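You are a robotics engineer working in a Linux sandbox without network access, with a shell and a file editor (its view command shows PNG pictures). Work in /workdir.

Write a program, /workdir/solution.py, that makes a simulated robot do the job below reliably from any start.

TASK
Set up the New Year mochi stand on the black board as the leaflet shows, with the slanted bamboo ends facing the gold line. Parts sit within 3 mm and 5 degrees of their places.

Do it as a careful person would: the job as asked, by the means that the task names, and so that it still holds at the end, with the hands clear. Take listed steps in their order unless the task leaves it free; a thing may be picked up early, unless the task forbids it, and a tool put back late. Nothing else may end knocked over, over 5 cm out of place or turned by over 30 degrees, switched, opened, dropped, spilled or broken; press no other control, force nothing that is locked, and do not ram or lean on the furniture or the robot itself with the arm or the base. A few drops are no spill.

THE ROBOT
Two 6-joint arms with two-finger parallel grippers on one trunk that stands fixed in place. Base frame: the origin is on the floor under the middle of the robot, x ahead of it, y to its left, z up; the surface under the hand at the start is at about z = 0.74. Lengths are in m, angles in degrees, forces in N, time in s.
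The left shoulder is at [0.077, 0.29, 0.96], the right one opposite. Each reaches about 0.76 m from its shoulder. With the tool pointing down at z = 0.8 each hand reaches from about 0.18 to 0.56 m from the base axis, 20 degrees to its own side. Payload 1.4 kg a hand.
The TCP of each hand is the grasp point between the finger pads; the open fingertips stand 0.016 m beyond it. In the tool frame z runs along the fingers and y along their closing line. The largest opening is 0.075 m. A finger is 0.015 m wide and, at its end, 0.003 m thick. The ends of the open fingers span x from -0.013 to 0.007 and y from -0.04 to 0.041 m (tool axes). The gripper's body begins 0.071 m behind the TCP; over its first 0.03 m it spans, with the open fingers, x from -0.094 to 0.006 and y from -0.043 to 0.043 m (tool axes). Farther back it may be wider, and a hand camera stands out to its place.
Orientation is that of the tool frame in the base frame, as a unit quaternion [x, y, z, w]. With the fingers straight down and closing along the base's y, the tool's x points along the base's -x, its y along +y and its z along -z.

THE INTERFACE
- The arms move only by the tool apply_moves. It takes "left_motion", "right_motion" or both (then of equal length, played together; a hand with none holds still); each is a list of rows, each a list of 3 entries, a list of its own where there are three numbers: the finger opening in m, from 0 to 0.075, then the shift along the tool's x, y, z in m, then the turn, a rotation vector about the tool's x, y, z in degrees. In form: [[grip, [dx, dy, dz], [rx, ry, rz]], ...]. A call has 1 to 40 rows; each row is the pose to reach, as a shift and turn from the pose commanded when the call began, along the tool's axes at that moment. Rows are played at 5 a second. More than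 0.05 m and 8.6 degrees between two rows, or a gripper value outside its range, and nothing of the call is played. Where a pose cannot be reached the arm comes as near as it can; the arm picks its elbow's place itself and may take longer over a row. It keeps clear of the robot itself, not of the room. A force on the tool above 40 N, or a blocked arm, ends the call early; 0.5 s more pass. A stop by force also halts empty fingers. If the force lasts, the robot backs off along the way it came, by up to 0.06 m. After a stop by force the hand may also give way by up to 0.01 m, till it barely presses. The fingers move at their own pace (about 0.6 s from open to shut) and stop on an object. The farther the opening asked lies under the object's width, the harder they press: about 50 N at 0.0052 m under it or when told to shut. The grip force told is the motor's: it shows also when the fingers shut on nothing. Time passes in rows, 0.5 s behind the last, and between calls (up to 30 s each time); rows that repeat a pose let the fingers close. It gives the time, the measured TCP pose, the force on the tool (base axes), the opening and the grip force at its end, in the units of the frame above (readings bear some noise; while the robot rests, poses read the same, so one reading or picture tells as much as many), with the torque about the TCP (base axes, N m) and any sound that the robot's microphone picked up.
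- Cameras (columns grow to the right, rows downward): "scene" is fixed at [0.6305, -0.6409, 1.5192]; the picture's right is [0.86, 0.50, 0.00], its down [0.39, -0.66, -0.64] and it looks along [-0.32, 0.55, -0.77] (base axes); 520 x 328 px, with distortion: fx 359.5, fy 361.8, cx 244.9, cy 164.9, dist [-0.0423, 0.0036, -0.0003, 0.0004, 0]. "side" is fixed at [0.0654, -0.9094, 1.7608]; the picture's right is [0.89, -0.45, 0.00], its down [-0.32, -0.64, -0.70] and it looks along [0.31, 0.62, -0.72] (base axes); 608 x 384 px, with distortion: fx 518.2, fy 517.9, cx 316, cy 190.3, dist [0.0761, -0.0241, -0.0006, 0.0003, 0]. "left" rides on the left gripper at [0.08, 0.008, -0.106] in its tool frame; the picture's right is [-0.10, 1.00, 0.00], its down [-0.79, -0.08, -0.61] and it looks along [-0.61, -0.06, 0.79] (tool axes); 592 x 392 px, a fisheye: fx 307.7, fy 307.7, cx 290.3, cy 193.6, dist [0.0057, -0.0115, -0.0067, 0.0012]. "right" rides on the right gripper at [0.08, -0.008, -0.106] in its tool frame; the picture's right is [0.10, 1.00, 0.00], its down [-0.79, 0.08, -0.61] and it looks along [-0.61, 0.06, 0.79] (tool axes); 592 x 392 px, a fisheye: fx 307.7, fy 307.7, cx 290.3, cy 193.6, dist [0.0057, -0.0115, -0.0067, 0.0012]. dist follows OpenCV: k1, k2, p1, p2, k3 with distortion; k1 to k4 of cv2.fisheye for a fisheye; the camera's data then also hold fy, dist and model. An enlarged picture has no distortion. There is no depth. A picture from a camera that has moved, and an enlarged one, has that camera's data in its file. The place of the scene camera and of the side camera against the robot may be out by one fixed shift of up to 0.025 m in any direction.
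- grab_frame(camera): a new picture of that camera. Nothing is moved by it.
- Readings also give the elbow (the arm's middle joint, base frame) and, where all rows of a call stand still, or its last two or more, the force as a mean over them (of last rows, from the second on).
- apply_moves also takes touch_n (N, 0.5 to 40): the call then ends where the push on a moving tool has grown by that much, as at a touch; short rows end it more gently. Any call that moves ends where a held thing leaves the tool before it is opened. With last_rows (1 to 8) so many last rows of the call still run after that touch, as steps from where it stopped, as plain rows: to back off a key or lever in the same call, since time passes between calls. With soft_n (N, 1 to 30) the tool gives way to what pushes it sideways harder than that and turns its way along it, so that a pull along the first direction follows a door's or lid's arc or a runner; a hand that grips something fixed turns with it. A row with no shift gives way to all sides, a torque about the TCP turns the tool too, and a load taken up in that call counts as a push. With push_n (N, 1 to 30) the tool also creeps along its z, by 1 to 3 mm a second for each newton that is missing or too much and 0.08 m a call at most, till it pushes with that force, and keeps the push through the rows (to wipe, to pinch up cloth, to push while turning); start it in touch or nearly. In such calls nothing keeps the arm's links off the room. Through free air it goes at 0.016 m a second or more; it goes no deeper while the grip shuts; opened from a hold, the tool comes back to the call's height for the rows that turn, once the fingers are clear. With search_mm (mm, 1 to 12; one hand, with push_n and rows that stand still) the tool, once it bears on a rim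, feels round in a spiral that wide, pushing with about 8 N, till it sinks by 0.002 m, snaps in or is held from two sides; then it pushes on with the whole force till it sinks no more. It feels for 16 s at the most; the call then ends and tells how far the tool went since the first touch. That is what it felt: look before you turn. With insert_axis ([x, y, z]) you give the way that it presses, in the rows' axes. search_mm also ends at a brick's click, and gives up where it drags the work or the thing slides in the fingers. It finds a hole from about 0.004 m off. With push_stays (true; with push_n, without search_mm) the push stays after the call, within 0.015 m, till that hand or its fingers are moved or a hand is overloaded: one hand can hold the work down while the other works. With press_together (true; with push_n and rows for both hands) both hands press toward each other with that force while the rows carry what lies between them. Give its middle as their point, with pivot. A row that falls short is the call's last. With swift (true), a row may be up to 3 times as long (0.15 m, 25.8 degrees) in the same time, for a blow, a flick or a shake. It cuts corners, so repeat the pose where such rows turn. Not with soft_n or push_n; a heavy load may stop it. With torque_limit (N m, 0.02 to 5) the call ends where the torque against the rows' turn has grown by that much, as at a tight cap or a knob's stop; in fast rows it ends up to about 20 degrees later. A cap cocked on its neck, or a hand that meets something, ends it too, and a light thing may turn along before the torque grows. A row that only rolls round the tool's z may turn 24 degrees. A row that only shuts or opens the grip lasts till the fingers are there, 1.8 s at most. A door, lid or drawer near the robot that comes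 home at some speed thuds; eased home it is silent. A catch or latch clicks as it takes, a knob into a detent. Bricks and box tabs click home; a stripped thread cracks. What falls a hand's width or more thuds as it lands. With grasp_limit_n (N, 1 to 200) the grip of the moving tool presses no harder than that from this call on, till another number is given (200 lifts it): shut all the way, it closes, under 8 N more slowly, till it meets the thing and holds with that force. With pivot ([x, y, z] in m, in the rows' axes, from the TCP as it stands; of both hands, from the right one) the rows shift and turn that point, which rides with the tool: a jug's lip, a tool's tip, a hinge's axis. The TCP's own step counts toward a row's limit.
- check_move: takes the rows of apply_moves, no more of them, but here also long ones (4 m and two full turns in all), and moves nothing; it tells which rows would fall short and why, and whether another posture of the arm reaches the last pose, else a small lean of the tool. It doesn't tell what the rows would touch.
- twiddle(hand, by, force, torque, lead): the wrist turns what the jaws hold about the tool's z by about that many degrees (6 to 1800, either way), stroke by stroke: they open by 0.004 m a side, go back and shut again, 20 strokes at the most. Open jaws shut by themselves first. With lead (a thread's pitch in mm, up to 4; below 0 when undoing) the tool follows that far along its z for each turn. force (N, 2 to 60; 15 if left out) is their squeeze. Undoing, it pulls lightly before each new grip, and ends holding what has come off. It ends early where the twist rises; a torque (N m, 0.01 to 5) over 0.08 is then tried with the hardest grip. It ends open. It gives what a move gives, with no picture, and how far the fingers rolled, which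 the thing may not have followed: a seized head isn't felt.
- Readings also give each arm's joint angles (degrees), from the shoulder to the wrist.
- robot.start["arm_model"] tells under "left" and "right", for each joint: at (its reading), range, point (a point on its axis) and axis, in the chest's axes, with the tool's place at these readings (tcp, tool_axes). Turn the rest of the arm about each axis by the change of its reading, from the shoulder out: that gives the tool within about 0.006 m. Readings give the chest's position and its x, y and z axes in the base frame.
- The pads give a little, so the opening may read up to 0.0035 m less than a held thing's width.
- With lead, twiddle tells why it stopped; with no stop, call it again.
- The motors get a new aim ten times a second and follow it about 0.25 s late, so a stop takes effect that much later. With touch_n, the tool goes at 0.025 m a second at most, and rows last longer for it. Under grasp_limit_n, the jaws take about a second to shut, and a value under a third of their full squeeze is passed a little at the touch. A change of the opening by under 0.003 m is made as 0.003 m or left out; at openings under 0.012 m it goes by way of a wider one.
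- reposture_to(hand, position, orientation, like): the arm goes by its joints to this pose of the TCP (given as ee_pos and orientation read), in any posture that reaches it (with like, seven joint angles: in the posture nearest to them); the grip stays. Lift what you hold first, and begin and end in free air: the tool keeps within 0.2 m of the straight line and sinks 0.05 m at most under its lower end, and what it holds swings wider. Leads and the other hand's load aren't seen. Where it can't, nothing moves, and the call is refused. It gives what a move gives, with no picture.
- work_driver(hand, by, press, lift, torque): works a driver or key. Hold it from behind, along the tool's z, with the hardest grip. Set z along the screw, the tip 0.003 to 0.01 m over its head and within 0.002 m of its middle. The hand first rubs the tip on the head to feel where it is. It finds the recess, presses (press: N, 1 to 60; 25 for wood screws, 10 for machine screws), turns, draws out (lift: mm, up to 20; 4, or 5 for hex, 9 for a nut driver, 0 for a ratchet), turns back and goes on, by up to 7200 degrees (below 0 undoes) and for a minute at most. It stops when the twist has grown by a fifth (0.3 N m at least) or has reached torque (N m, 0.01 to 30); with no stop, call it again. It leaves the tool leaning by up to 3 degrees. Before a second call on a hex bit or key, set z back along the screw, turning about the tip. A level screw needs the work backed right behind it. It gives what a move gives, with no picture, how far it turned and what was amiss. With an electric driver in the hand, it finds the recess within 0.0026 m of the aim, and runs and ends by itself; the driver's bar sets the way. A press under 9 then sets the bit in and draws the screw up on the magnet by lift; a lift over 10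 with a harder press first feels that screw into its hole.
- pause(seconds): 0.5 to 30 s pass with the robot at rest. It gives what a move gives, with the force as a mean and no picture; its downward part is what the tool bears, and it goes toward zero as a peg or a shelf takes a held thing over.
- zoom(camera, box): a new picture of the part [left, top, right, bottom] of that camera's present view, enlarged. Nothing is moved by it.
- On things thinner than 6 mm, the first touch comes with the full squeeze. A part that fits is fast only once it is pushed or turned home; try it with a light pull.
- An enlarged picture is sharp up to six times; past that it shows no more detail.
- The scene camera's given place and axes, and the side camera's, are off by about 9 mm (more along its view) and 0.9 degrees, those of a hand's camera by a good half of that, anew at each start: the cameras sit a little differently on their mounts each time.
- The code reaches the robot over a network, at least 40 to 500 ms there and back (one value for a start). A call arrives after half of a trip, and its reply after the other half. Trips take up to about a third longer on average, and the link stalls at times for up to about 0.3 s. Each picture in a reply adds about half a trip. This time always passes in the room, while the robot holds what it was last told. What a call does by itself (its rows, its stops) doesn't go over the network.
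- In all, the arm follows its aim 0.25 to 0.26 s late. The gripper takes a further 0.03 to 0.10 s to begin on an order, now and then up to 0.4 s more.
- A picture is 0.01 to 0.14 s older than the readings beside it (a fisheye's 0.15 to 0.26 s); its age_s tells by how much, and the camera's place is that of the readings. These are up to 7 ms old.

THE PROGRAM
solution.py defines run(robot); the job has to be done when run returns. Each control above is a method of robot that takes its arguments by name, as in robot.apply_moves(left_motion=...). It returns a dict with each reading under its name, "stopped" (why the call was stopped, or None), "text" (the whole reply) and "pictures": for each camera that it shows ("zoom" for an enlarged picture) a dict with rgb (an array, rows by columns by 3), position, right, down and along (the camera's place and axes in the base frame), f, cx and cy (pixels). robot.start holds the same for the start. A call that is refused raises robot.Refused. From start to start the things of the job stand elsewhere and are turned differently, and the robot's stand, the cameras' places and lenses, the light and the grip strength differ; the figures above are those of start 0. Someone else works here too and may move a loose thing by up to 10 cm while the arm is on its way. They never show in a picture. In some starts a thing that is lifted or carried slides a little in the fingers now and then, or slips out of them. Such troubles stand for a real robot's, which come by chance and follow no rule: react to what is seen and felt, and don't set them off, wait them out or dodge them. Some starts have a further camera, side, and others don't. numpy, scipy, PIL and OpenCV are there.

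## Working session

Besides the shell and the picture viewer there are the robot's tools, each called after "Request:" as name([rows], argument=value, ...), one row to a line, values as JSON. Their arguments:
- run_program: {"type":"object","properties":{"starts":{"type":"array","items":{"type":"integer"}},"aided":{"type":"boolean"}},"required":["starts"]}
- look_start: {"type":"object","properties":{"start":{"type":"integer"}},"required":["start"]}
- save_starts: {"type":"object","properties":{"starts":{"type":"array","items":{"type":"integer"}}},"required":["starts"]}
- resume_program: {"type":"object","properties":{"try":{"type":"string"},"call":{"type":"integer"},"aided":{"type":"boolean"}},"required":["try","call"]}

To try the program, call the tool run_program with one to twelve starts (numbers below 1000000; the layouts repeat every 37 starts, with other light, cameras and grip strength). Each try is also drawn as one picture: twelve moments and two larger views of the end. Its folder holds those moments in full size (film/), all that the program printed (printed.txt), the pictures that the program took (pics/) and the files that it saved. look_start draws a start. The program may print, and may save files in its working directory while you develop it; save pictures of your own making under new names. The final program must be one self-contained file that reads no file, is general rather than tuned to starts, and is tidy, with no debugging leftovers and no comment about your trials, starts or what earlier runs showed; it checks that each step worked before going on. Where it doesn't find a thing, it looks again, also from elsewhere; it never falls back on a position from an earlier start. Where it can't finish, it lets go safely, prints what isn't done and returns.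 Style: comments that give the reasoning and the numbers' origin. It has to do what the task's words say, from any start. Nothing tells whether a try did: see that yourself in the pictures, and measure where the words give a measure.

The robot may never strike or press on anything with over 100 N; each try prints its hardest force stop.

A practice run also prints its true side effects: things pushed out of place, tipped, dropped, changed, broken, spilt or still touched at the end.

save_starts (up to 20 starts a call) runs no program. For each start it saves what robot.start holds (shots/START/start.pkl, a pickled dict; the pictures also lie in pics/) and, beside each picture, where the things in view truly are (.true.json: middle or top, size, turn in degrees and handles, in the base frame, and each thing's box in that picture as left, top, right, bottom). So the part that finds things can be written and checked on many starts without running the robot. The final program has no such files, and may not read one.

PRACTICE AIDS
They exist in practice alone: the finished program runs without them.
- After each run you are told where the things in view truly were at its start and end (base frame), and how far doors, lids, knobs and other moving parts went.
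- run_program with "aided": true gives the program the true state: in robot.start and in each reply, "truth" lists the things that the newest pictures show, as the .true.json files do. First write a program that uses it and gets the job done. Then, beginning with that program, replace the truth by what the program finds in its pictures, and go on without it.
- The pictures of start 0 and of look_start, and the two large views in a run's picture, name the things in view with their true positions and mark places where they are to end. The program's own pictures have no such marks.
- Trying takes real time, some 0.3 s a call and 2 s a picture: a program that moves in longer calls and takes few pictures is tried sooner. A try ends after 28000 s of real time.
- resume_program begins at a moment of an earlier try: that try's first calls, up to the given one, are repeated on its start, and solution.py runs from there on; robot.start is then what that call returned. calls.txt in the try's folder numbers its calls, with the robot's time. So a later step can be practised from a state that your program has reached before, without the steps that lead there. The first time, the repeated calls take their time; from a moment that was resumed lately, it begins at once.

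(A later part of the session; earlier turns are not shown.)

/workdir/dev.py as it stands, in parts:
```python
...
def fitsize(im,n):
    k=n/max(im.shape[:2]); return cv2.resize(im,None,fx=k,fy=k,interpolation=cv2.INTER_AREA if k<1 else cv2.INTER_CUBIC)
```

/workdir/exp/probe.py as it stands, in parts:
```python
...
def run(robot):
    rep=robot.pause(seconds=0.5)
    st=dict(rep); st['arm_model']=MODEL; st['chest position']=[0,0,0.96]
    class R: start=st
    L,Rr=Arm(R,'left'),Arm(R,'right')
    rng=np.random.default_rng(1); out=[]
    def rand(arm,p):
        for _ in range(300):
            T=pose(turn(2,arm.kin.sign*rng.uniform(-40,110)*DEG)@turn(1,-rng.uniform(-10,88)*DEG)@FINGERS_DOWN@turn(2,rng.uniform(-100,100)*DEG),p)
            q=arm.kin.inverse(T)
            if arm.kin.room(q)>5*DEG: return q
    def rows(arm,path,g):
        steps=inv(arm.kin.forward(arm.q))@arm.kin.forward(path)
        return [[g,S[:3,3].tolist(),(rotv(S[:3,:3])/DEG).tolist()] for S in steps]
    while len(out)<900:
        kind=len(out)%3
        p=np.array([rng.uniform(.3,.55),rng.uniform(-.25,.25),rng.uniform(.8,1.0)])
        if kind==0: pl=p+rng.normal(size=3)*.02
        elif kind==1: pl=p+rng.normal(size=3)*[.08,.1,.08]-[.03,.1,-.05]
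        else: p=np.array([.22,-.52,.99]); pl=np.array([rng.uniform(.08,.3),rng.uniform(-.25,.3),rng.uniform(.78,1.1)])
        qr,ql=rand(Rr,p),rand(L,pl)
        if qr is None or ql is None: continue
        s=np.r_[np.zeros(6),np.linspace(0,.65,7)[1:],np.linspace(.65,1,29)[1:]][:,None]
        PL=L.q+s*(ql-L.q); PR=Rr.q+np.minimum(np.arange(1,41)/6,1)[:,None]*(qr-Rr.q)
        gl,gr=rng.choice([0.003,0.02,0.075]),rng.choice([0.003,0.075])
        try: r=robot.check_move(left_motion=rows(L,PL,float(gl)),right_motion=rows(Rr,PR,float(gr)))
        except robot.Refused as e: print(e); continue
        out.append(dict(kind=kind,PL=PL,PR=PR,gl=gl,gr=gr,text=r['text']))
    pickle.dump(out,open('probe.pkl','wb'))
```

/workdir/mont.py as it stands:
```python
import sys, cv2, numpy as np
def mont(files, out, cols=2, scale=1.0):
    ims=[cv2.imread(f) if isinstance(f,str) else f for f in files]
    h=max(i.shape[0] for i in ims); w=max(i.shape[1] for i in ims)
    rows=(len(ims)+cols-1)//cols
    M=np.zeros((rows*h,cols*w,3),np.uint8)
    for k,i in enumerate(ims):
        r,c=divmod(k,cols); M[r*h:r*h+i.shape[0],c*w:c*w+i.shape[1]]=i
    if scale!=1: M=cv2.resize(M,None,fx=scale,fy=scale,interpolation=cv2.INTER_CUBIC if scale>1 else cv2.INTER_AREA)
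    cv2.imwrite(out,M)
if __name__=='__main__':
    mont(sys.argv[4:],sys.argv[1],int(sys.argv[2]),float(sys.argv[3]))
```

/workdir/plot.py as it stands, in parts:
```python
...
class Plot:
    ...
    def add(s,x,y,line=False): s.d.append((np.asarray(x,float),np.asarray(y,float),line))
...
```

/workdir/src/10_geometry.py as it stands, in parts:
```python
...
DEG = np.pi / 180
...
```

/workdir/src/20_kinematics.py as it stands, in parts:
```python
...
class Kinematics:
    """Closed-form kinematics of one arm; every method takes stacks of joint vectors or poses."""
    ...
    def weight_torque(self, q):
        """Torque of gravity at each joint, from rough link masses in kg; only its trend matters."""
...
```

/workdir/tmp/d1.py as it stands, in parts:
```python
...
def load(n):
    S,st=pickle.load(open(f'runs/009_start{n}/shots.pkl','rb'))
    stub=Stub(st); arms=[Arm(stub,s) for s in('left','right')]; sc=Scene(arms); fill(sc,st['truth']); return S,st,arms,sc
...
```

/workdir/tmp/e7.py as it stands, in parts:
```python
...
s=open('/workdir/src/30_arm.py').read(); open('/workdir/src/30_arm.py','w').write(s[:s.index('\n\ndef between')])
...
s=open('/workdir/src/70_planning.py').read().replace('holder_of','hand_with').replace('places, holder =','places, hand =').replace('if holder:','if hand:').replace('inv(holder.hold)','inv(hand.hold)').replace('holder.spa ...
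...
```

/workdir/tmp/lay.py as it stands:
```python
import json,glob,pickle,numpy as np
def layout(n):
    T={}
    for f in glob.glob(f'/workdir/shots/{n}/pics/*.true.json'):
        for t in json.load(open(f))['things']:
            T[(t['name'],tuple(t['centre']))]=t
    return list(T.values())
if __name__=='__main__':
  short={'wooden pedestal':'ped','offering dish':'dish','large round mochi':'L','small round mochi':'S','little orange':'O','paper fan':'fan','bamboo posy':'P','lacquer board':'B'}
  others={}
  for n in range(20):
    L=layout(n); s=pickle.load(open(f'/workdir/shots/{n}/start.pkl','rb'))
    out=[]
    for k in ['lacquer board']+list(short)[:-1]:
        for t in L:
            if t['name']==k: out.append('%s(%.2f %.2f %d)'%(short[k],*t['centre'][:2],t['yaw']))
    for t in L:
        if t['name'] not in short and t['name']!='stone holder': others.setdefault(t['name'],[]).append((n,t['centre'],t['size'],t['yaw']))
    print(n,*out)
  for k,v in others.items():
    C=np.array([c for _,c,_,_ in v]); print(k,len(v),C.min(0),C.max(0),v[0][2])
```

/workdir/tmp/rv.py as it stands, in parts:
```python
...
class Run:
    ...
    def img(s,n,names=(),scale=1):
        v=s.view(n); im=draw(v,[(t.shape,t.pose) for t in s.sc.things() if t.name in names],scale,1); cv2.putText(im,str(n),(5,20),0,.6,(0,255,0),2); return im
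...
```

View /workdir/tmp/s.png

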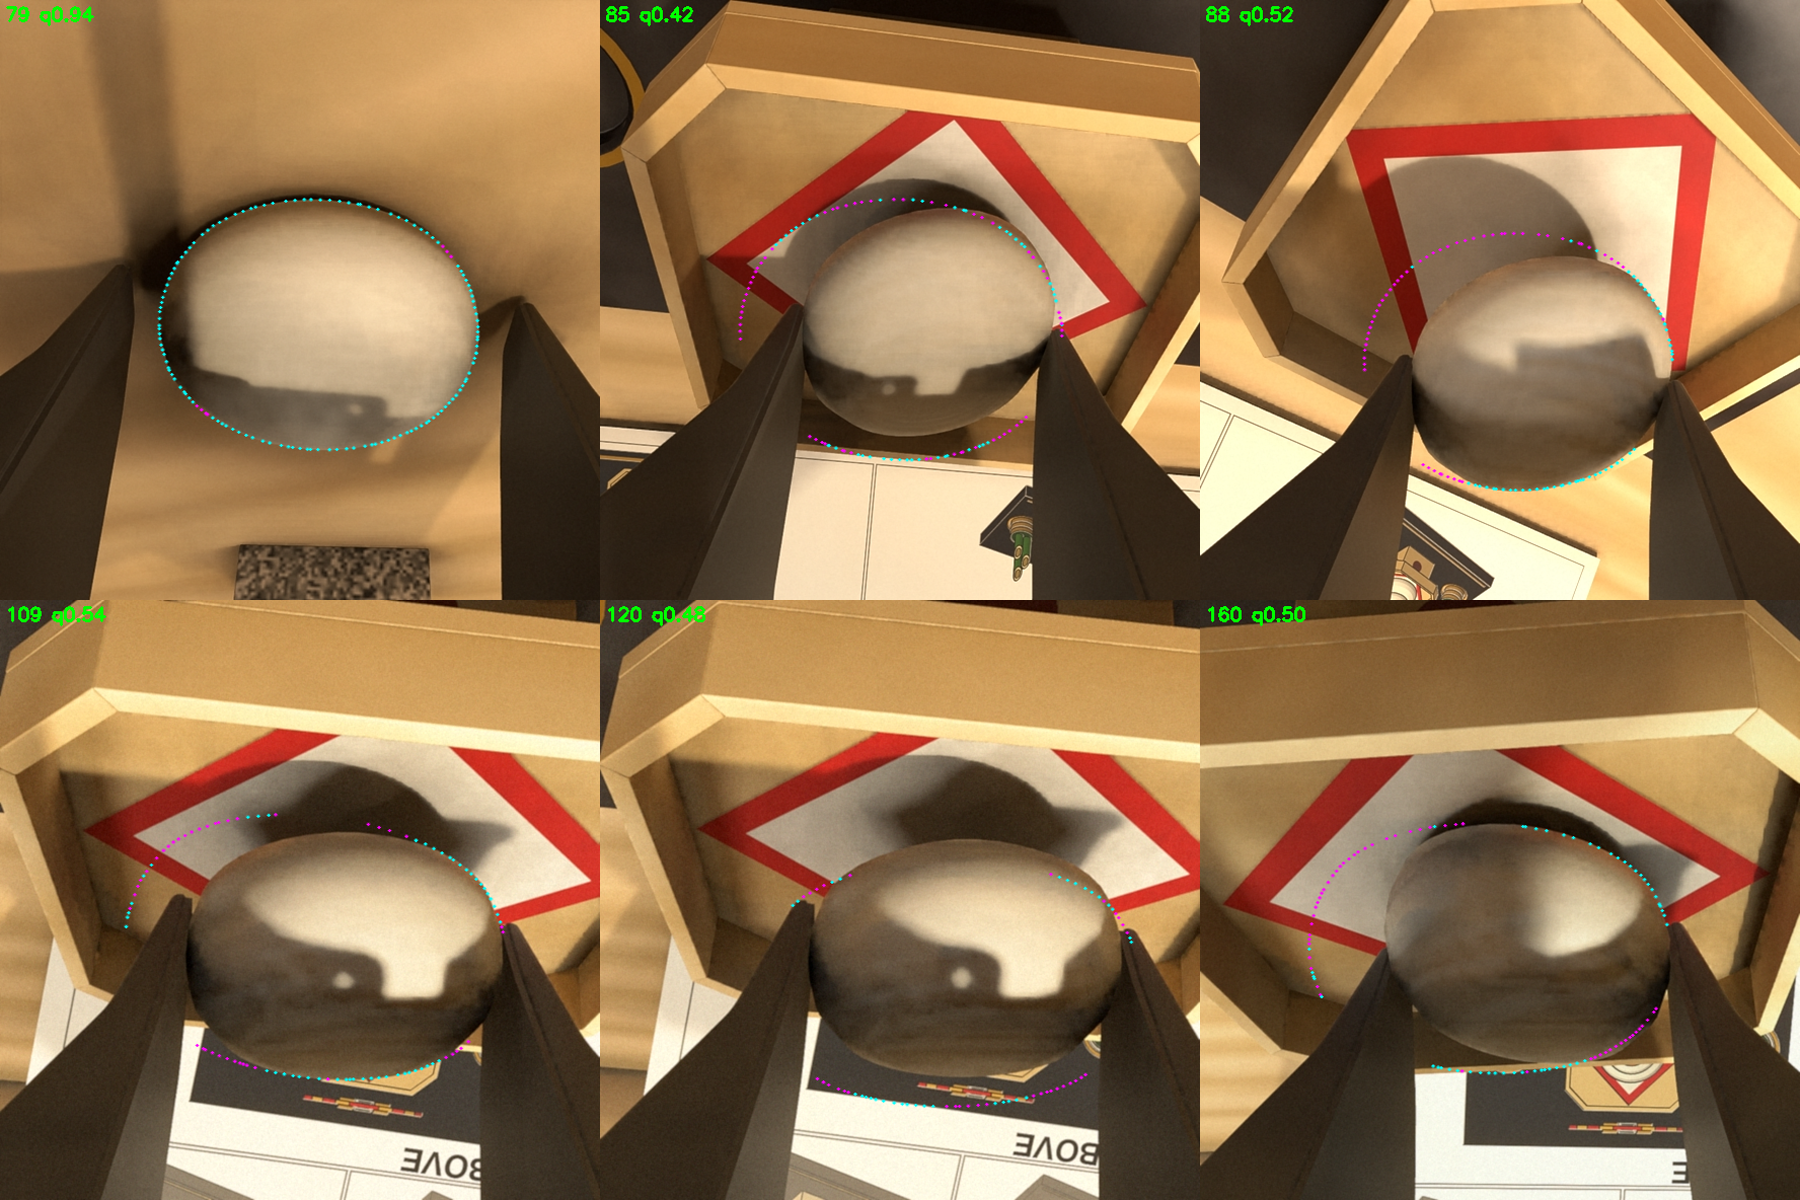

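```bash
cd /workdir && for d in runs/01[3-9]_* runs/02*; do [ -f $d/log.txt ] && echo $(basename $d) $(awk '/^PLAN/{p=$2} /grip .* 0.0 ->/{ if (p=="large"||p=="small"||p=="orange") printf "%s:%s/%s ",substr(p,1,1),$6,$8}' $d/log.txt); done; grep -n -A14 -E '^--- (72|73|74|75|76) ' runs/021_start18/calls_text.txt | grep -E '^[0-9]+.(---|right_gripper|right_grasp|time|right_ee|stopped|right_contact)' | cut -c1-200
```

```text
013_start0
013_start10
013_start14
013_start15
013_start16
013_start18
013_start3
013_start4
013_start46
013_start56
013_start7
013_start8
014_start16
015_start16
016_start0 l:51.7/2.5 l:51.4/2.5 l:51.2/2.2 l:51.6/2.2 s:38.9/2.2 s:37.5/2.6 o:28.5/5.2
016_start16 l:50.0/1.9 s:37.4/9.7 o:28.8/3.5 o:28.1/8.0
016_start18
017_start1 l:49.9/2.9 s:39.5/2.2 o:28.3/5.8
017_start16 l:51.5/1.0 l:49.0/2.6 s:37.4/2.6 o:28.1/7.6
017_start18 l:49.2/3.4 s:37.2/3.6 o:28.8/4.0
020_start1 l:51.7/10.4 s:37.7/3.4 o:28.9/2.7
020_start16 l:49.0/2.5 s:37.4/2.0 o:28.4/7.1
020_start18 l:49.4/1.7 l:48.0/4.2 s:35.6/5.0 s:37.6/1.1 o:28.6/5.9
020_start5
021_start0 l:51.4/1.7 s:36.4/3.1 o:28.5/6.3
021_start18 l:47.2/9.3 l:52.2/2.0 l:51.6/2.1
021_start2 l:50.7/2.4 l:50.1/1.8 l:49.0/2.4 s:40.5/15.7 o:28.3/6.1
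021_start3 l:50.0/7.6
021_start4 l:58.0/2.9 l:49.6/2.7 l:50.2/2.0 s:37.0/3.3 s:36.2/4.0 o:28.4/6.7
021_start5 l:52.5/13.2 s:38.0/2.3 o:28.1/6.7 o:28.4/6.3
914:--- 72 apply_moves right_motion=2 rows, last [0.061, -0.0, -0.0, 0.0, 0.0, 0.0, 0.0] grasp_limit_n=3
915-time_s: 130.8
925-right_ee_pos: [0.3823, -0.1938, 0.7513]
927-right_contact_force: [-0.5, -1.4, 3.6]
937:--- 73 apply_moves right_motion=3 rows, last [0.0, -0.0, -0.0, 0.0, 0.0, 0.0, 0.0] grasp_limit_n=3
938-time_s: 133.0
948-right_ee_pos: [0.3824, -0.1939, 0.7514]
950-right_contact_force: [0.1, -1.9, 2.6]
960:--- 74 apply_moves right_motion=7 rows, last [0.0, -0.0254, -0.0133, -0.0464, 3.0286, -2.0172, -1.5123]
961-time_s: 135.0
971-right_ee_pos: [0.3854, -0.196, 0.7836]
973-right_contact_force: [-0.7, 0.4, -1.6]
984:--- 75 apply_moves right_motion=4 rows, last [0.0, -0.0035, 0.0056, 0.0072, -2.0375, -0.0998, 0.7888]
985-time_s: 136.4
995-right_ee_pos: [0.3811, -0.1929, 0.7798]
997-right_contact_force: [-3.3, -0.7, 0.1]
1007:--- 76 apply_moves right_motion=20 rows, last [0.0, -0.2164, -0.04, 0.0411, 38.9738, -2.3281, 58.8194]
1008-time_s: 141.2
1018-right_ee_pos: [0.4996, -0.009, 0.8404]
1020-right_contact_force: [-6.8, -4.4, 0.7]
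```

```bash
cd /workdir && sed -n '/PLAN large/,/PLAN small/p' runs/021_start2/log.txt | cut -c1-150 | head -64; sed -n '/PLAN posy/,$p' runs/021_start2/log.txt | cut -c1-150 | head -30
```

```text
PLAN large mochi @72 t128 right cost 1.2 29/39  > 29/55 goal [1.0, -0.0, 51.0] 
  measure large mochi @76 t142 q0.93 n138 [-0.7 2.6 1.3 | 0.4 -0.4 -0.0] est-truth 0.1 0.9 z0.1 yaw 0.0 lean 0.6/0
  approach @77 t146 [-0.1 -0.3 -0.2 | 0.0 0.1 -0.1]
  measure large mochi @79 t146 q0.99 n124 [-0.5 -0.1 0.0 | -0.2 0.2 0.0] est-truth -0.3 0.9 z0.1 yaw 0.0 lean 0.3/0
  grip @80 t149 61.0 -> 61.0 mm 0.1 N
  grip @81 t150 0.0 -> 50.7 mm 2.4 N
   !! stopped 83 stopped in row 8 (right hand): the held thing left the tool; the commanded pose is now the measured one
  feels False 0.0 mm 3.5 N
TROUBLE @84 t159 the large mochi has slipped out of the fingers
  feels False 0.0 mm 3.5 N
  find large mochi 1 none
  find large mochi 8 q1.00 n80 (0.397 -0.121 1) est-truth 0.9 0.3 z-1.8 yaw 0.0 lean 0.0/0
PLAN large mochi @105 t199 right cost 1.3 29/49  > 29/55 goal [1.0, -0.0, 51.0] 
  measure large mochi @108 t204 q0.94 n138 [-1.3 0.4 1.9 | 0.0 -0.2 -0.0] est-truth -0.4 0.7 z0.1 yaw 0.0 lean 0.2/0
  approach @109 t210 [-0.8 2.2 -0.9 | 0.4 0.3 0.4]
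  measure large mochi @111 t210 q0.94 n125 [-0.4 0.2 -0.4 | 0.0 0.1 0.0] est-truth -0.7 0.9 z-0.3 yaw 0.0 lean 0.0/0
  nudge [1.7 1.3 0.1 | 0.1 -0.4 0.6]
  grip @113 t213 61.0 -> 60.6 mm 0.0 N
  grip @114 t215 0.0 -> 50.1 mm 1.8 N
  board True q0.94 n632 seen [0.3 -0.5 -0.9 | 0.1 -0.5 -0.1] drift [-0.2 0.3 0.2 | -0.0 0.2 0.0]
  measure large mochi @118 t221 q0.97 n93 [0.8 0.2 -0.1 | -0.7 0.2 0.0] est-truth 1.2 1.0 z1.5 yaw 0.0 lean 1.5/1
  board True q0.93 n623 seen [-0.6 -0.6 -1.4 | -0.0 0.1 0.0] drift [-0.0 0.3 0.4 | -0.0 0.1 0.0]
  measure large mochi @121 t224 q0.94 n94 [0.7 -0.0 -0.3 | -0.2 0.1 0.0] est-truth 0.9 0.7 z1.3 yaw 0.0 lean 0.2/1
  approach @122 t228 [-0.0 1.1 -0.5 | 0.0 0.3 0.3]
  nudge [1.4 2.2 0.3 | 0.1 -0.2 1.4]
  nudge [2.2 2.3 0.4 | 0.5 -0.4 0.1]
  nudge [2.3 1.9 0.2 | 0.3 -0.4 0.4]
  nudge [2.3 1.3 0.3 | -0.0 -0.4 0.9]
  SEATED False [2.3 1.3 1.8 | -0.0 -0.4 0.9]
  board True q0.94 n625 seen [0.6 0.3 0.0 | 0.0 -0.1 -0.1] drift [-0.3 0.1 0.4 | -0.0 0.1 0.0]
  measure large mochi @129 t237 q0.95 n85 [3.4 0.3 -0.3 | -0.4 -0.6 0.0] est-truth 3.0 1.0 z-0.4 yaw 0.0 lean 0.9/1
  approach @130 t241 [-2.1 0.5 0.3 | -0.1 0.6 0.1]
  nudge [-0.2 1.0 1.4 | -0.5 0.1 1.8]
  nudge [0.2 1.8 1.6 | -0.5 0.1 2.6]
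  nudge [2.0 1.5 1.5 | 0.1 -0.5 -0.0]
  nudge [2.4 1.6 1.6 | 0.3 -0.5 -0.2]
  SEATED False [2.4 1.6 3.1 | 0.3 -0.5 -0.2]
  board True q0.94 n630 seen [-0.3 0.1 -0.1 | -0.0 0.1 0.0] drift [-0.0 -0.0 0.3 | -0.0 0.1 0.0]
  measure large mochi @137 t250 q0.90 n82 [3.4 0.3 -1.5 | -0.4 -0.2 0.0] est-truth 3.3 0.6 z-0.7 yaw 0.0 lean 0.7/1
  approach @138 t254 [-2.6 0.6 0.4 | -0.1 0.4 0.1]
  nudge [-0.8 0.3 2.0 | -0.1 0.0 -0.0]
  nudge [1.0 0.0 1.7 | -0.5 -0.4 0.7]
  nudge [1.9 -0.0 2.1 | -0.4 -0.6 0.2]
  nudge [2.6 -0.1 2.0 | -0.1 -0.8 -0.9]
  SEATED False [2.6 -0.1 3.5 | -0.1 -0.8 -0.9]
  board True q0.94 n614 seen [0.4 -0.9 0.2 | -0.1 -0.0 -0.1] drift [-0.2 0.6 0.2 | 0.1 0.0 0.1]
  measure large mochi @145 t263 q0.93 n85 [3.2 0.3 -1.6 | -0.1 0.1 0.0] est-truth 3.8 0.7 z0.1 yaw 0.0 lean 0.6/2
  approach @146 t267 [-0.1 -1.2 -0.2 | -0.3 0.3 -0.2]
  nudge [0.9 -1.2 1.5 | 0.1 0.0 -1.4]
  nudge [0.7 -1.5 1.2 | -0.4 0.1 -0.3]
  nudge [0.8 -1.4 1.3 | -0.3 0.1 -0.2]
  nudge [0.6 -1.3 1.3 | -0.3 0.1 0.0]
  SEATED True [0.6 -1.3 2.8 | -0.3 0.1 0.0]
  grip @151 t274 71.0 -> 71.1 mm 0.0 N
  board True q0.92 n634 seen [-0.2 0.1 -0.2 | 0.1 0.0 0.1] drift [0.0 0.3 0.3 | -0.1 -0.0 -0.1]
  measure large mochi @154 t277 q0.90 n139 [0.5 -2.6 1.2 | 0.5 -1.6 -0.0] est-truth 0.2 0.6 z0.7 yaw 0.0 lean 1.7/0
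  MISPLACED large mochi 0.92
PLAN large mochi @154 t277 right cost 1.3 31/59  > 29/55 goal [1.0, -0.0, 51.0] 
  board True q0.92 n671 seen [0.0 -0.4 -0.4 | 0.1 -0.0 -0.0] drift [-0.1 0.3 0.3 | -0.1 0.0 0.0]
  measure large mochi @157 t281 q0.93 n139 [0.1 -0.0 -0.1 | -0.0 -0.1 -0.0] est-truth 0.3 0.6 z0.6 yaw 0.0 lean 1.8/0
  approach @158 t286 [-2.4 1.1 0.6 | 0.2 0.4 0.7]
  board True q0.89 n619 seen [0.4 1.1 1.7 | 0.0 -0.1 0.0] drift [-0.2 -0.5 -0.6 | -0.0 0.1 -0.0]
  measure large mochi @160 t286 q0.87 n124 [0.3 -0.1 -0.1 | -0.5 1.4 -0.0] est-truth 0.9 0.5 z0.5 yaw 0.0 lean 0.3/0
  nudge [-0.8 0.2 -1.0 | 0.7 -1.3 0.5]
PLAN posy @569 t934 left cost 0.7 29/19  > 29/37 goal [0.0, 98.0, -7.0] 
  measure posy @573 t946 q0.76 n474 [2.6 -3.0 2.1 | 0.0 -0.0 -2.2] est-truth -4.4 0.5 z2.0 yaw 0.4 lean 0.1/0
  approach @574 t953 [5.4 -4.6 1.8 | -0.0 -0.6 -1.1]
  measure posy @576 t953 q0.80 n341 [1.6 -0.1 0.3 | 0.5 -0.1 0.1] est-truth -2.9 -0.0 z2.3 yaw 0.4 lean 0.4/0
  nudge [0.1 -0.9 -2.0 | 0.5 -0.0 -0.9]
  nudge [-0.3 1.1 -2.2 | 1.2 -0.1 -0.4]
  nudge [1.8 -9.5 -1.2 | 2.5 -0.1 -2.3]
  grip @580 t961 0.0 -> 34.2 mm 26.7 N
   !! stopped 583 stopped in row 3 (left hand): the held thing left the tool; the commanded pose is now the measured one
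  feels False 0.0 mm 38.9 N
TROUBLE @584 t975 the posy has slipped out of the fingers
  feels False 0.0 mm 38.9 N
  find posy 1 none
  find posy 8 none
  find posy 16 none
TROUBLE @622 t1061 not found: posy
  find posy 8 none
  find posy 16 none
TROUBLE @658 t1147 not found: posy
  find posy 8 none
  find posy 16 none
TROUBLE @694 t1234 not found: posy
  find posy 8 none
  find posy 16 none
TROUBLE @730 t1320 not found: posy
END @731 t1329 cpu 87
```

```bash
cd /workdir && export PYTHONPATH=$PYTHONPATH:/workdir/tmp && python3 - <<'E'
from rv import *
R=Run('021_start3')
for n in (79,85,88): print(n,[t for t in R.by[n]['truth'] if 'large' in t['name']])
R=Run('021_start2')
for v in R.V:
    if v['n']>570 and v['n']<610:
        print(v['n'],[ {k:t[k] for k in t if k not in('box','name')} for t in v['truth'] or [] if 'posy' in t['name'] and t['centre'][1]>0])
E
grep -A13 -E '^--- (580|581|582|583|584) ' runs/021_start2/calls_text.txt | grep -E '^(---|left_gripper|left_grasp|time|left_ee|stopped|left_contact)' | cut -c1-200; cat dev.py
```

```text
79 [{'name': 'large round mochi', 'centre': [0.35, -0.227, 0.751], 'size': [0.058, 0.055, 0.023], 'yaw': 178.0, 'tilt': 0, 'foot_top_z': [0.74, 0.763]}]
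85 [{'name': 'large round mochi', 'centre': [0.449, 0.005, 0.833], 'size': [0.058, 0.055, 0.023], 'yaw': -144.0, 'tilt': 13, 'foot_top_z': [0.814, 0.853]}]
88 [{'name': 'large round mochi', 'centre': [0.452, 0.006, 0.849], 'size': [0.058, 0.055, 0.023], 'yaw': -108.0, 'tilt': 13, 'foot_top_z': [0.83, 0.868]}]
572 [{'centre': [0.5, 0.365, 0.791], 'size': [0.036, 0.036, 0.101], 'yaw': 110.0, 'tilt': 0, 'foot_top_z': [0.74, 0.841]}]
573 [{'centre': [0.5, 0.365, 0.791], 'size': [0.036, 0.036, 0.101], 'yaw': 110.0, 'tilt': 0, 'foot_top_z': [0.74, 0.841]}]
575 [{'centre': [0.5, 0.365, 0.791], 'size': [0.036, 0.036, 0.101], 'yaw': 110.0, 'tilt': 0, 'foot_top_z': [0.74, 0.841]}]
576 [{'centre': [0.5, 0.365, 0.791], 'size': [0.036, 0.036, 0.101], 'yaw': 110.0, 'tilt': 0, 'foot_top_z': [0.74, 0.841]}]
587 [{'centre': [0.376, 0.1, 0.758], 'size': [0.036, 0.036, 0.101], 'yaw': 85.0, 'tilt': 90, 'foot_top_z': [0.736, 0.779]}]
589 [{'centre': [0.376, 0.1, 0.758], 'size': [0.036, 0.036, 0.101], 'yaw': 85.0, 'tilt': 90, 'foot_top_z': [0.736, 0.779]}]
591 [{'centre': [0.376, 0.1, 0.758], 'size': [0.036, 0.036, 0.101], 'yaw': 85.0, 'tilt': 90, 'foot_top_z': [0.736, 0.779]}]
593 [{'centre': [0.376, 0.1, 0.758], 'size': [0.036, 0.036, 0.101], 'yaw': 85.0, 'tilt': 90, 'foot_top_z': [0.736, 0.779]}]
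595 [{'centre': [0.376, 0.1, 0.758], 'size': [0.036, 0.036, 0.101], 'yaw': 85.0, 'tilt': 90, 'foot_top_z': [0.736, 0.779]}]
598 [{'centre': [0.376, 0.1, 0.758], 'size': [0.036, 0.036, 0.101], 'yaw': 85.0, 'tilt': 90, 'foot_top_z': [0.736, 0.779]}]
600 [{'centre': [0.376, 0.1, 0.758], 'size': [0.036, 0.036, 0.101], 'yaw': 85.0, 'tilt': 90, 'foot_top_z': [0.736, 0.779]}]
602 [{'centre': [0.376, 0.1, 0.758], 'size': [0.036, 0.036, 0.101], 'yaw': 85.0, 'tilt': 90, 'foot_top_z': [0.736, 0.779]}]
604 [{'centre': [0.376, 0.1, 0.758], 'size': [0.036, 0.036, 0.101], 'yaw': 85.0, 'tilt': 90, 'foot_top_z': [0.736, 0.779]}]
607 [{'centre': [0.376, 0.1, 0.758], 'size': [0.036, 0.036, 0.101], 'yaw': 85.0, 'tilt': 90, 'foot_top_z': [0.736, 0.779]}]
609 [{'centre': [0.376, 0.1, 0.758], 'size': [0.036, 0.036, 0.101], 'yaw': 85.0, 'tilt': 90, 'foot_top_z': [0.736, 0.779]}]
--- 580 apply_moves left_motion=3 rows, last [0.0, 0.0, 0.0, 0.0, -0.0, -0.0, 0.0] grasp_limit_n=25
time_s: 960.7
left_ee_pos: [0.5021, 0.3501, 0.7681]
left_contact_force: [0.1, -0.9, 2.3]
left_gripper_width: 0.0342
left_grasp_force: 26.7
--- 581 apply_moves left_motion=7 rows, last [0.0, -0.0333, -0.0212, -0.051, 4.0018, 0.4468, -0.728]
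time_s: 962.9
left_ee_pos: [0.5091, 0.3496, 0.8005]
left_contact_force: [0.9, -0.5, -2.3]
left_gripper_width: 0.0342
left_grasp_force: 26.5
--- 582 apply_moves left_motion=40 rows, last [0.0, 0.2229, 0.0336, -0.1713, -89.9799, -14.3264, -139.6982]
time_s: 971.8
left_ee_pos: [0.5, 0.0748, 0.839]
left_contact_force: [-5.3, 1.7, 0.1]
left_gripper_width: 0.0321
left_grasp_force: 24.5
--- 583 apply_moves left_motion=6 rows, last [0.0, 0.0043, 0.0009, 0.037, 1.3966, -2.7289, 8.1515]
time_s: 973.7
left_ee_pos: [0.4967, 0.0588, 0.8193]
left_contact_force: [2.6, 0.7, 1.5]
left_gripper_width: 0.0032
left_grasp_force: 0.1
--- 584 apply_moves left_motion=5 rows, last [0.0, 0.0289, -0.003, 0.0127, 0.189, 1.599, -3.6697]
time_s: 975.4
left_ee_pos: [0.5013, 0.0711, 0.8099]
left_contact_force: [0.0, -0.5, 1.1]
left_gripper_width: 0.0
left_grasp_force: 38.9
import pickle,glob,sys,time,json,os
import numpy as np
np.set_printoptions(precision=3,suppress=True,linewidth=200)
from mont import mont
for _f in sorted(glob.glob('/workdir/src/*.py')): exec(compile(open(_f).read(),_f,'exec'))
class Stub:
    Refused=ZeroDivisionError
    def __init__(s,start): s.start=start
def load_start(n): return pickle.load(open(f'/workdir/shots/{n}/start.pkl','rb'))
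def draw(view,items,scale=2,rad=1.0):
    im=cv2.resize(np.ascontiguousarray(view.rgb[...,::-1]),None,fx=scale,fy=scale,interpolation=cv2.INTER_CUBIC)
    for shape,T in items:
        s=Sighting(view,shape,T,np.zeros(6))
        if s.count<12: continue
        f,c=s.nearest()
        for uv,ok in zip(s.uv,(c>.3)&(np.abs(f)<1)):
            cv2.circle(im,tuple(np.round(((uv+.5)*scale-.5)*16).astype(int)),int(16*rad),(255,255,0) if ok else (255,0,255),-1,cv2.LINE_AA,4)
    return im
def crop(im,view,shape,T,scale=2,pad=25):
    uv=view.project(apply(T,shape.corners))*scale; a=np.maximum(uv.min(0)-pad,0).astype(int); b=(uv.max(0)+pad).astype(int)
    return im[a[1]:b[1],a[0]:b[0]]
def fitsize(im,n):
    k=n/max(im.shape[:2]); return cv2.resize(im,None,fx=k,fy=k,interpolation=cv2.INTER_AREA if k<1 else cv2.INTER_CUBIC)
```

```bash
cd /workdir && export PYTHONPATH=$PYTHONPATH:/workdir/tmp && cat tmp/m5.py; python3 tmp/m5.py 021_start18 131 156; python3 tmp/m5.py 021_start2 573 582; python3 - <<'E'
from rv import *
R=Run('021_start18')
mont([fitsize(R.img(n,('board','dish','large mochi'),1),800) for n in (133,136,140,143)],'tmp/s.png',2)
E
```

```text
from p1 import *
run=sys.argv[1]; a,b=int(sys.argv[2]),int(sys.argv[3])
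M=pickle.load(open(f'runs/{run}/moves.pkl','rb')); st=pickle.load(open(f'runs/{run}/views.pkl','rb'))[1]
txt=open(f'runs/{run}/calls_text.txt').read().split('--- ')
K={s:Kinematics(st,s) for s in('left','right')}
f=lambda v:' '.join('%5.2f'%x for x in v/DEG)
for m in M:
    if a<=m['n']+1<=b:
        t=txt[m['n']+1]; F=[l.split(': ')[1] for l in t.split('\n') if l.startswith(m['side']+'_contact_force')][0]
        k=K[m['side']]
        print(m['n']+1,m['by'][:6].ljust(6),len(m['path']),'want',f(m['path'][-1]-m['at0']),'| miss',f(m['at1']-m['path'][-1]),'| lag',f(m['aim1']-m['q1']),'dz %.1f'%((k.forward(m['at1'])-k.forward(m['path'][-1]))[2,3]/MM),F)
print(f(m['q1']))
131 travel 22 want -89.21 -35.24 24.38 40.12 -9.19 -17.39 | miss  0.14 -0.78  0.46 -0.68  0.21  0.21 | lag -0.62 -0.80  0.36  1.02 -0.73 -1.00 dz 1.3 [3.3, -2.8, 1.4]
132 travel 19 want 89.56 36.60 -25.94 -33.92 16.23 36.43 | miss -0.37  1.21  0.44 -1.11 -0.42 -0.49 | lag  0.85  0.39 -1.43 -0.00  1.23  1.28 dz -12.1 [-4.3, 4.2, -0.2]
135 approa 14 want -0.53  3.53  1.06 -5.32  0.08 -0.17 | miss -0.95 -1.04  0.21  1.43  1.63 -1.46 | lag  0.17  2.23  0.58 -2.26 -0.35  0.55 dz 7.4 [-3.6, 1.0, 6.9]
138 line   5 want  0.71 -3.70 -1.61  5.54  0.29  0.69 | miss -0.44  0.55  1.20 -1.19 -0.96 -0.26 | lag  0.93 -2.72 -2.16  1.77  0.67  1.06 dz -10.5 [0.9, 1.5, -2.3]
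139 travel 2 want  1.51 -0.48 -1.45  0.80 -0.68  1.77 | miss -0.31 -0.54  1.15 -0.54 -0.28 -0.33 | lag  1.08 -2.13 -2.83  2.03 -0.62  1.27 dz -1.1 [-0.1, -0.2, -2.1]
142 approa 15 want -0.85  3.42  3.95 -8.10 -0.19 -0.97 | miss -0.75 -0.90 -0.35  1.74  0.23 -1.29 | lag  0.05  2.44  1.14 -2.76 -0.80  0.35 dz 8.0 [-3.2, -0.2, 10.2]
145 line   5 want  0.65 -3.82 -1.39  5.39  0.26  0.62 | miss -0.47  0.49  1.28 -1.33 -0.27 -0.52 | lag  0.96 -2.64 -2.25  1.93  1.09  1.30 dz -9.9 [0.4, -0.1, -2.1]
146 travel 9 want -5.27 -1.97  1.40 -2.65 -28.81 -51.93 | miss -1.04  0.38  0.84 -1.05  0.11 -0.71 | lag  0.25 -2.77 -0.02 -0.06 -0.82 -0.12 dz -6.7 [4.9, -3.3, 0.0]
149 approa 15 want  1.07  5.15 -0.32 -5.18 -0.33  1.00 | miss -0.69  0.29 -0.16 -0.08 -0.47 -0.48 | lag  1.12  1.29 -0.81 -0.83 -0.37  1.23 dz -1.4 [-5.3, 3.5, 3.6]
152 nudge  1 want  0.00  0.00  0.00  0.00 -1.88  0.45 | miss  0.03  0.14 -0.30 -0.01  1.75 -0.19 | lag  1.09  1.16 -0.52 -0.82 -2.24  1.36 dz -0.2 [-6.1, 3.9, 2.3]
153 nudge  1 want  0.00  0.00 -0.38  1.01 -1.64  0.00 | miss -0.04  0.19  0.05 -0.91  0.60 -0.02 | lag  1.14  0.98 -0.63  1.54 -2.22  1.38 dz -1.1 [-3.9, 3.7, 2.2]
154 nudge  1 want  0.00  0.00 -0.42  1.27 -0.74  0.00 | miss  0.02  0.03  0.39 -1.27  0.43 -0.00 | lag  1.12  0.95 -1.05  2.47 -2.32  1.38 dz -1.0 [-3.1, 2.1, 2.2]
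-52.70 10.10 92.17 80.51 91.36 -4.33
574 approa 21 want -3.33  6.64 14.50 -22.99  0.69 -5.77 | miss  0.61  0.08 -0.63 -0.34 -0.06 -0.51 | lag -0.94  1.37  1.41 -0.42  1.42 -0.32 dz 1.7 [0.6, -1.5, 2.0]
577 nudge  1 want  0.00  0.00  0.72  0.00  1.42  1.04 | miss -0.05  0.18  0.08 -0.44 -0.39 -0.88 | lag -0.90  1.19  1.20 -0.05  1.68  1.62 dz -2.0 [0.5, -0.5, 1.1]
578 nudge  1 want  0.00  0.00  0.00  0.00  0.46  0.14 | miss -0.00  0.10  0.00  0.10  0.16  0.55 | lag -0.89  1.09  1.19 -0.14  1.46  1.07 dz -0.6 [-0.5, -0.7, 0.7]
579 nudge  1 want  0.73  0.00  0.00  0.00  1.47  0.00 | miss  1.20  0.03  0.01 -0.02 -0.17  0.07 | lag -0.36  1.06  1.19 -0.12  1.51  1.00 dz -0.4 [-0.7, 1.0, 1.9]
581 line   5 want -0.04 -3.15 -1.78  4.90  0.00 -0.04 | miss  0.11  0.07 -0.49 -0.95  0.03 -0.53 | lag -0.41 -2.12 -0.53  1.28  1.31 -0.30 dz 1.4 [0.9, -0.5, -2.3]
582 travel 27 want 20.96 10.20 -21.96  9.02 -65.85 -177.46 | miss  0.83 -0.43 -1.03  1.69 -0.21 -0.73 | lag  0.00  0.00  0.00  0.00  0.00  0.00 dz 8.2 [-5.3, 1.7, 0.1]
-54.28 10.40 92.10 78.89 89.20 -5.61
```

View /workdir/tmp/s.png

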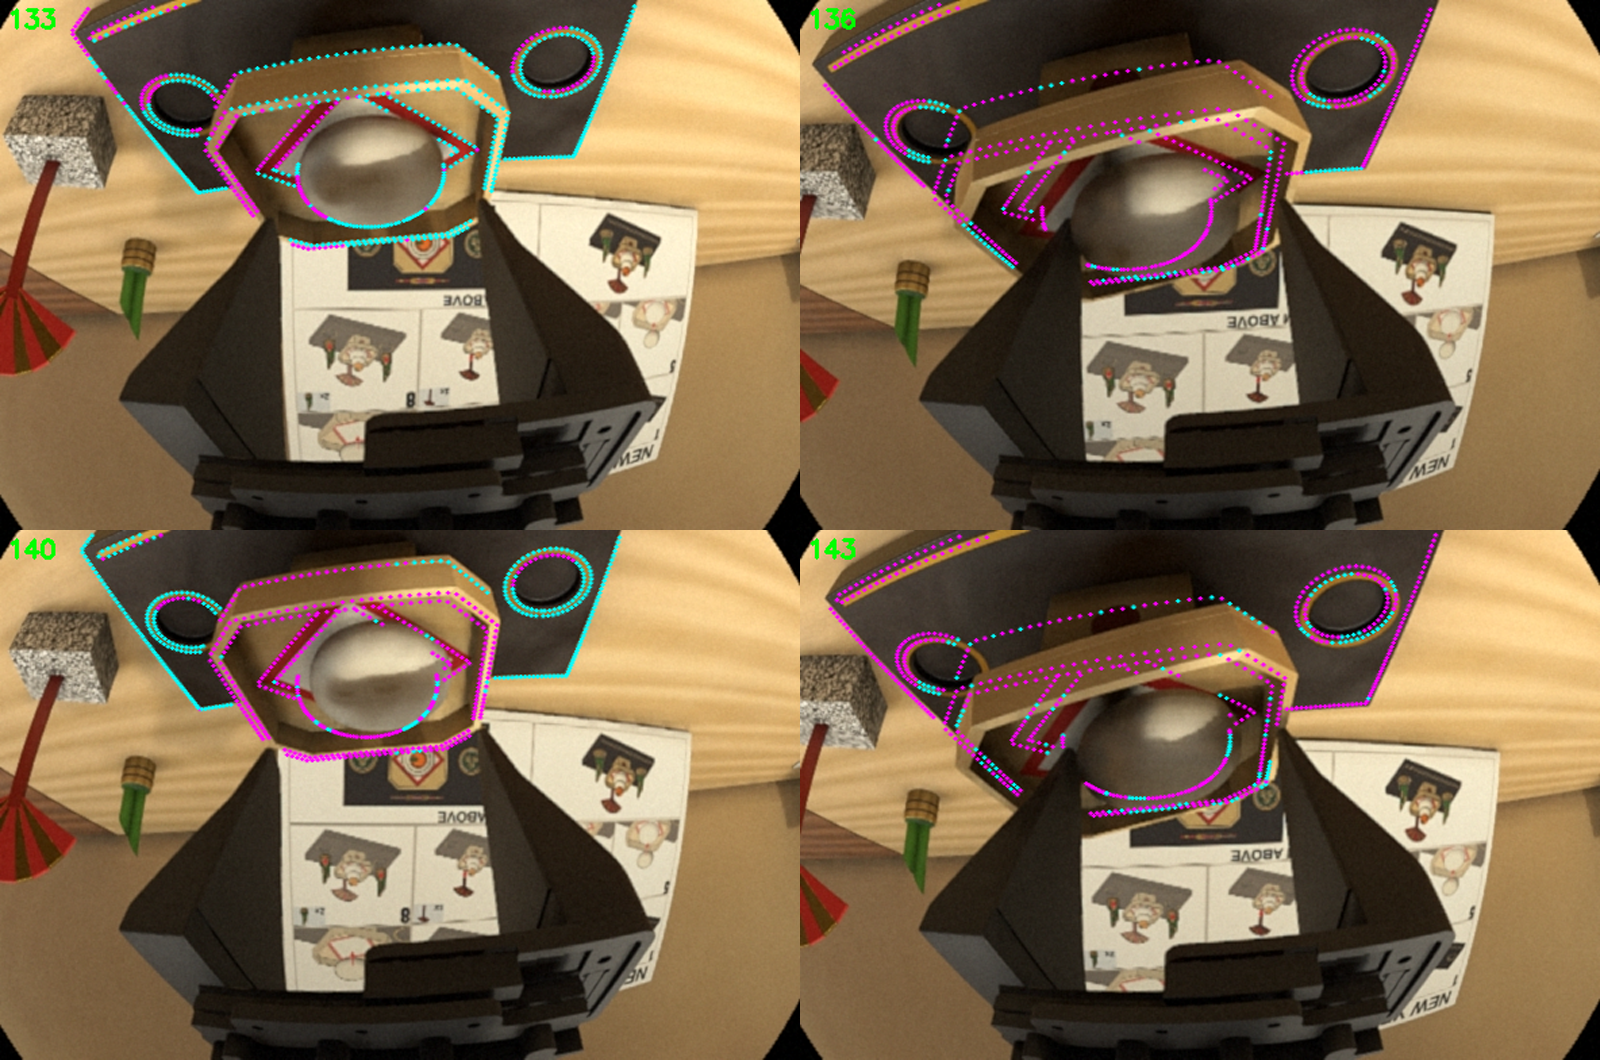

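```bash
cd /workdir && export PYTHONPATH=$PYTHONPATH:/workdir/tmp && cat plot.py tmp/p1.py | head -60; ls runs/*/moves.pkl | wc -l; cat > tmp/n1.py <<'E'
from p1 import *
rows=[]
for d in sorted(glob.glob('runs/*/moves.pkl')):
    run=d.split('/')[1]
    try: M=pickle.load(open(d,'rb')); st=pickle.load(open(d.replace('moves','views'),'rb'))[1]
    except Exception as e: print(run,e); continue
    if 'arm_model' not in st: continue
    K={s:Kinematics(st,s) for s in('left','right')}
    for m in M:
        if m['stopped'] or 'way1' not in m: continue
        k=K[m['side']]
        rows.append(dict(run=run,start=int(run.split('start')[1]),n=m['n']+1,side=m['side'],by=m['by'],load=m['load'],q0=m['q0'],q1=m['q1'],aim0=m['aim0'],aim1=m['aim1'],way0=m['way0'],way1=m['way1'],want=m['path'][-1]-m['at0'],miss=m['at1']-m['path'][-1],tq=k.weight_torque(m['q1']),rows=len(m['path']),path=m['path'],at0=m['at0']))
pickle.dump(rows,open('tmp/moves.pkl','wb')); print(len(rows))
E
python3 tmp/n1.py
```

```text
import numpy as np, cv2
COL=[(200,0,0),(0,140,0),(0,0,220),(160,0,160),(0,140,200),(120,120,0),(0,0,0),(120,120,120)]
class Plot:
    def __init__(s,title='',w=480,h=330): s.t=title; s.d=[]; s.w=w; s.h=h
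    def add(s,x,y,line=False): s.d.append((np.asarray(x,float),np.asarray(y,float),line))
    def img(s):
        im=np.full((s.h,s.w,3),255,np.uint8); X=np.concatenate([d[0] for d in s.d]); Y=np.concatenate([d[1] for d in s.d])
        def ax(v):
            a,b=v.min(),v.max(); m=(b-a)*0.04+1e-9; a-=m; b+=m; st=10**np.floor(np.log10((b-a)/4)); st*=[k for k in(1,2,5,10) if (b-a)/st/k<9][0]
            return a,b,np.arange(np.ceil(a/st),np.floor(b/st)+1)*st
        x0,x1,xt=ax(X); y0,y1,yt=ax(Y)
        U=lambda x:int(40+(x-x0)/(x1-x0)*(s.w-45)); V=lambda y:int(s.h-20-(y-y0)/(y1-y0)*(s.h-25))
        for x in xt: cv2.line(im,(U(x),0),(U(x),s.h-20),(220,)*3); cv2.putText(im,f'{x:.4g}',(U(x)-10,s.h-5),0,0.4,(0,0,0))
        for y in yt: cv2.line(im,(40,V(y)),(s.w,V(y)),(220,)*3); cv2.putText(im,f'{y:.4g}',(0,V(y)+4),0,0.4,(0,0,0))
        for k,(x,y,l) in enumerate(s.d):
            P=[(U(a),V(b)) for a,b in zip(x,y)]
            if l: cv2.polylines(im,[np.array(P)],False,COL[k%8],1,cv2.LINE_AA)
            else:
                for p in P: cv2.circle(im,p,2,COL[k%8],-1,cv2.LINE_AA)
        cv2.putText(im,s.t,(45,15),0,0.5,(0,0,0)); return im
import sys; sys.path.insert(0,'tmp')
from dev import *
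from lay import layout
NAME={'wooden pedestal':('pedestal',0),'offering dish':('dish',0),'large round mochi':('large mochi',0),'small round mochi':('small mochi',0),'little orange':('orange',90),'paper fan':('fan',90),'bamboo posy':('posy',90)}
def fill(sc,L):
    for t in L:
        c=t['centre']
        if t['name'] in NAME:
            n,d=NAME[t['name']]; p=[p for p in sc.parts if p.name==n and p.pose is None][0]; p.pose=standing(*c[:2],t['foot_top_z'][0],(t['yaw']+d)*DEG)
        if t['name']=='lacquer board': sc.board.pose=standing(c[0]-.006,c[1],.762)
        if t['name']=='stone holder': sc.holder.pose=standing(*c[:2],.74,(t['yaw']+90)*DEG)
        if t['name']=='mochi stand leaflet': sc.leaflet.pose=standing(*c[:2],.74,(t['yaw']+90)*DEG)
def scene(n):
    stub=Stub(load_start(n)); arms=[Arm(stub,s) for s in('left','right')]; sc=Scene(arms); fill(sc,layout(n)); return sc
def desc(arm,T):
    q=arm.joints_for(T); z=T[:3,2]; return '%d°/%d'%(np.arccos(-z[2])/DEG,arm.room(q)/DEG)
if __name__=='__main__':
  for n in map(int,sys.argv[1:]):
    sc=scene(n); out=[]; t0=time.time()
    if sc.leaflet.pose is None: sc.leaflet.pose=standing(sc.board.pose[0,3]+.215,sc.board.pose[1,3]+(.07 if n in(16,18) else 0),.74)
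    for p in sc.parts:
        for k in range(3):
            try: m=sc.plan(p)
            except Trouble as e: out.append(p.name+' FAIL'); p.pose=sc.free_places(p)[0]; break
            direct=m.goal[2,3]>.7405 and m.taker is None
            out.append('%s%s %s %.1f %s>%s'%(p.name[:3],'' if direct else '*',m.arm.side[0],m.cost,desc(m.arm,p.pose@m.grip),desc(m.arm,m.goal@m.grip)))
            p.pose=m.goal
            if m.taker:
                p.pose=sc.free_places(p)[0]; out[-1]+=' (%s %.2f %.2f %.2f %d; %s>%s)'%(m.taker.arm.side[0],*m.goal[:3,3],yaw_of(m.goal)/DEG,desc(m.taker.arm,m.goal@m.taker.grip),desc(m.taker.arm,p.pose@m.taker.grip))
            if direct or m.taker: break
    print(n,'%.0fs'%(time.time()-t0),' | '.join(out),flush=True)
31
2446
```

```bash
cd /workdir && export PYTHONPATH=$PYTHONPATH:/workdir/tmp && cat > tmp/n2.py <<'E'
from p1 import *
from plot import Plot
R=[r for r in pickle.load(open('tmp/moves.pkl','rb')) if int(r['run'][:3])>=16]
ims=[]
for j in range(6):
  for side in ('left','right'):
    P=Plot(f'q{j+1} {side} lag vs q',600,300)
    for w in (1,-1):
        S=[r for r in R if r['side']==side and r['by'] in('approach','line') and np.sign(r['want'][j])==w and abs(r['want'][j])>.8*DEG and r['way1'][j]==w]
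        P.add([r['q1'][j]/DEG for r in S],np.clip([(r['aim1']-r['q1'])[j]/DEG for r in S],-3.5,3.5))
    ims.append(P.img())
mont(ims,'tmp/s.png',3)
E
python3 tmp/n2.py
```

```text
(no output)
```

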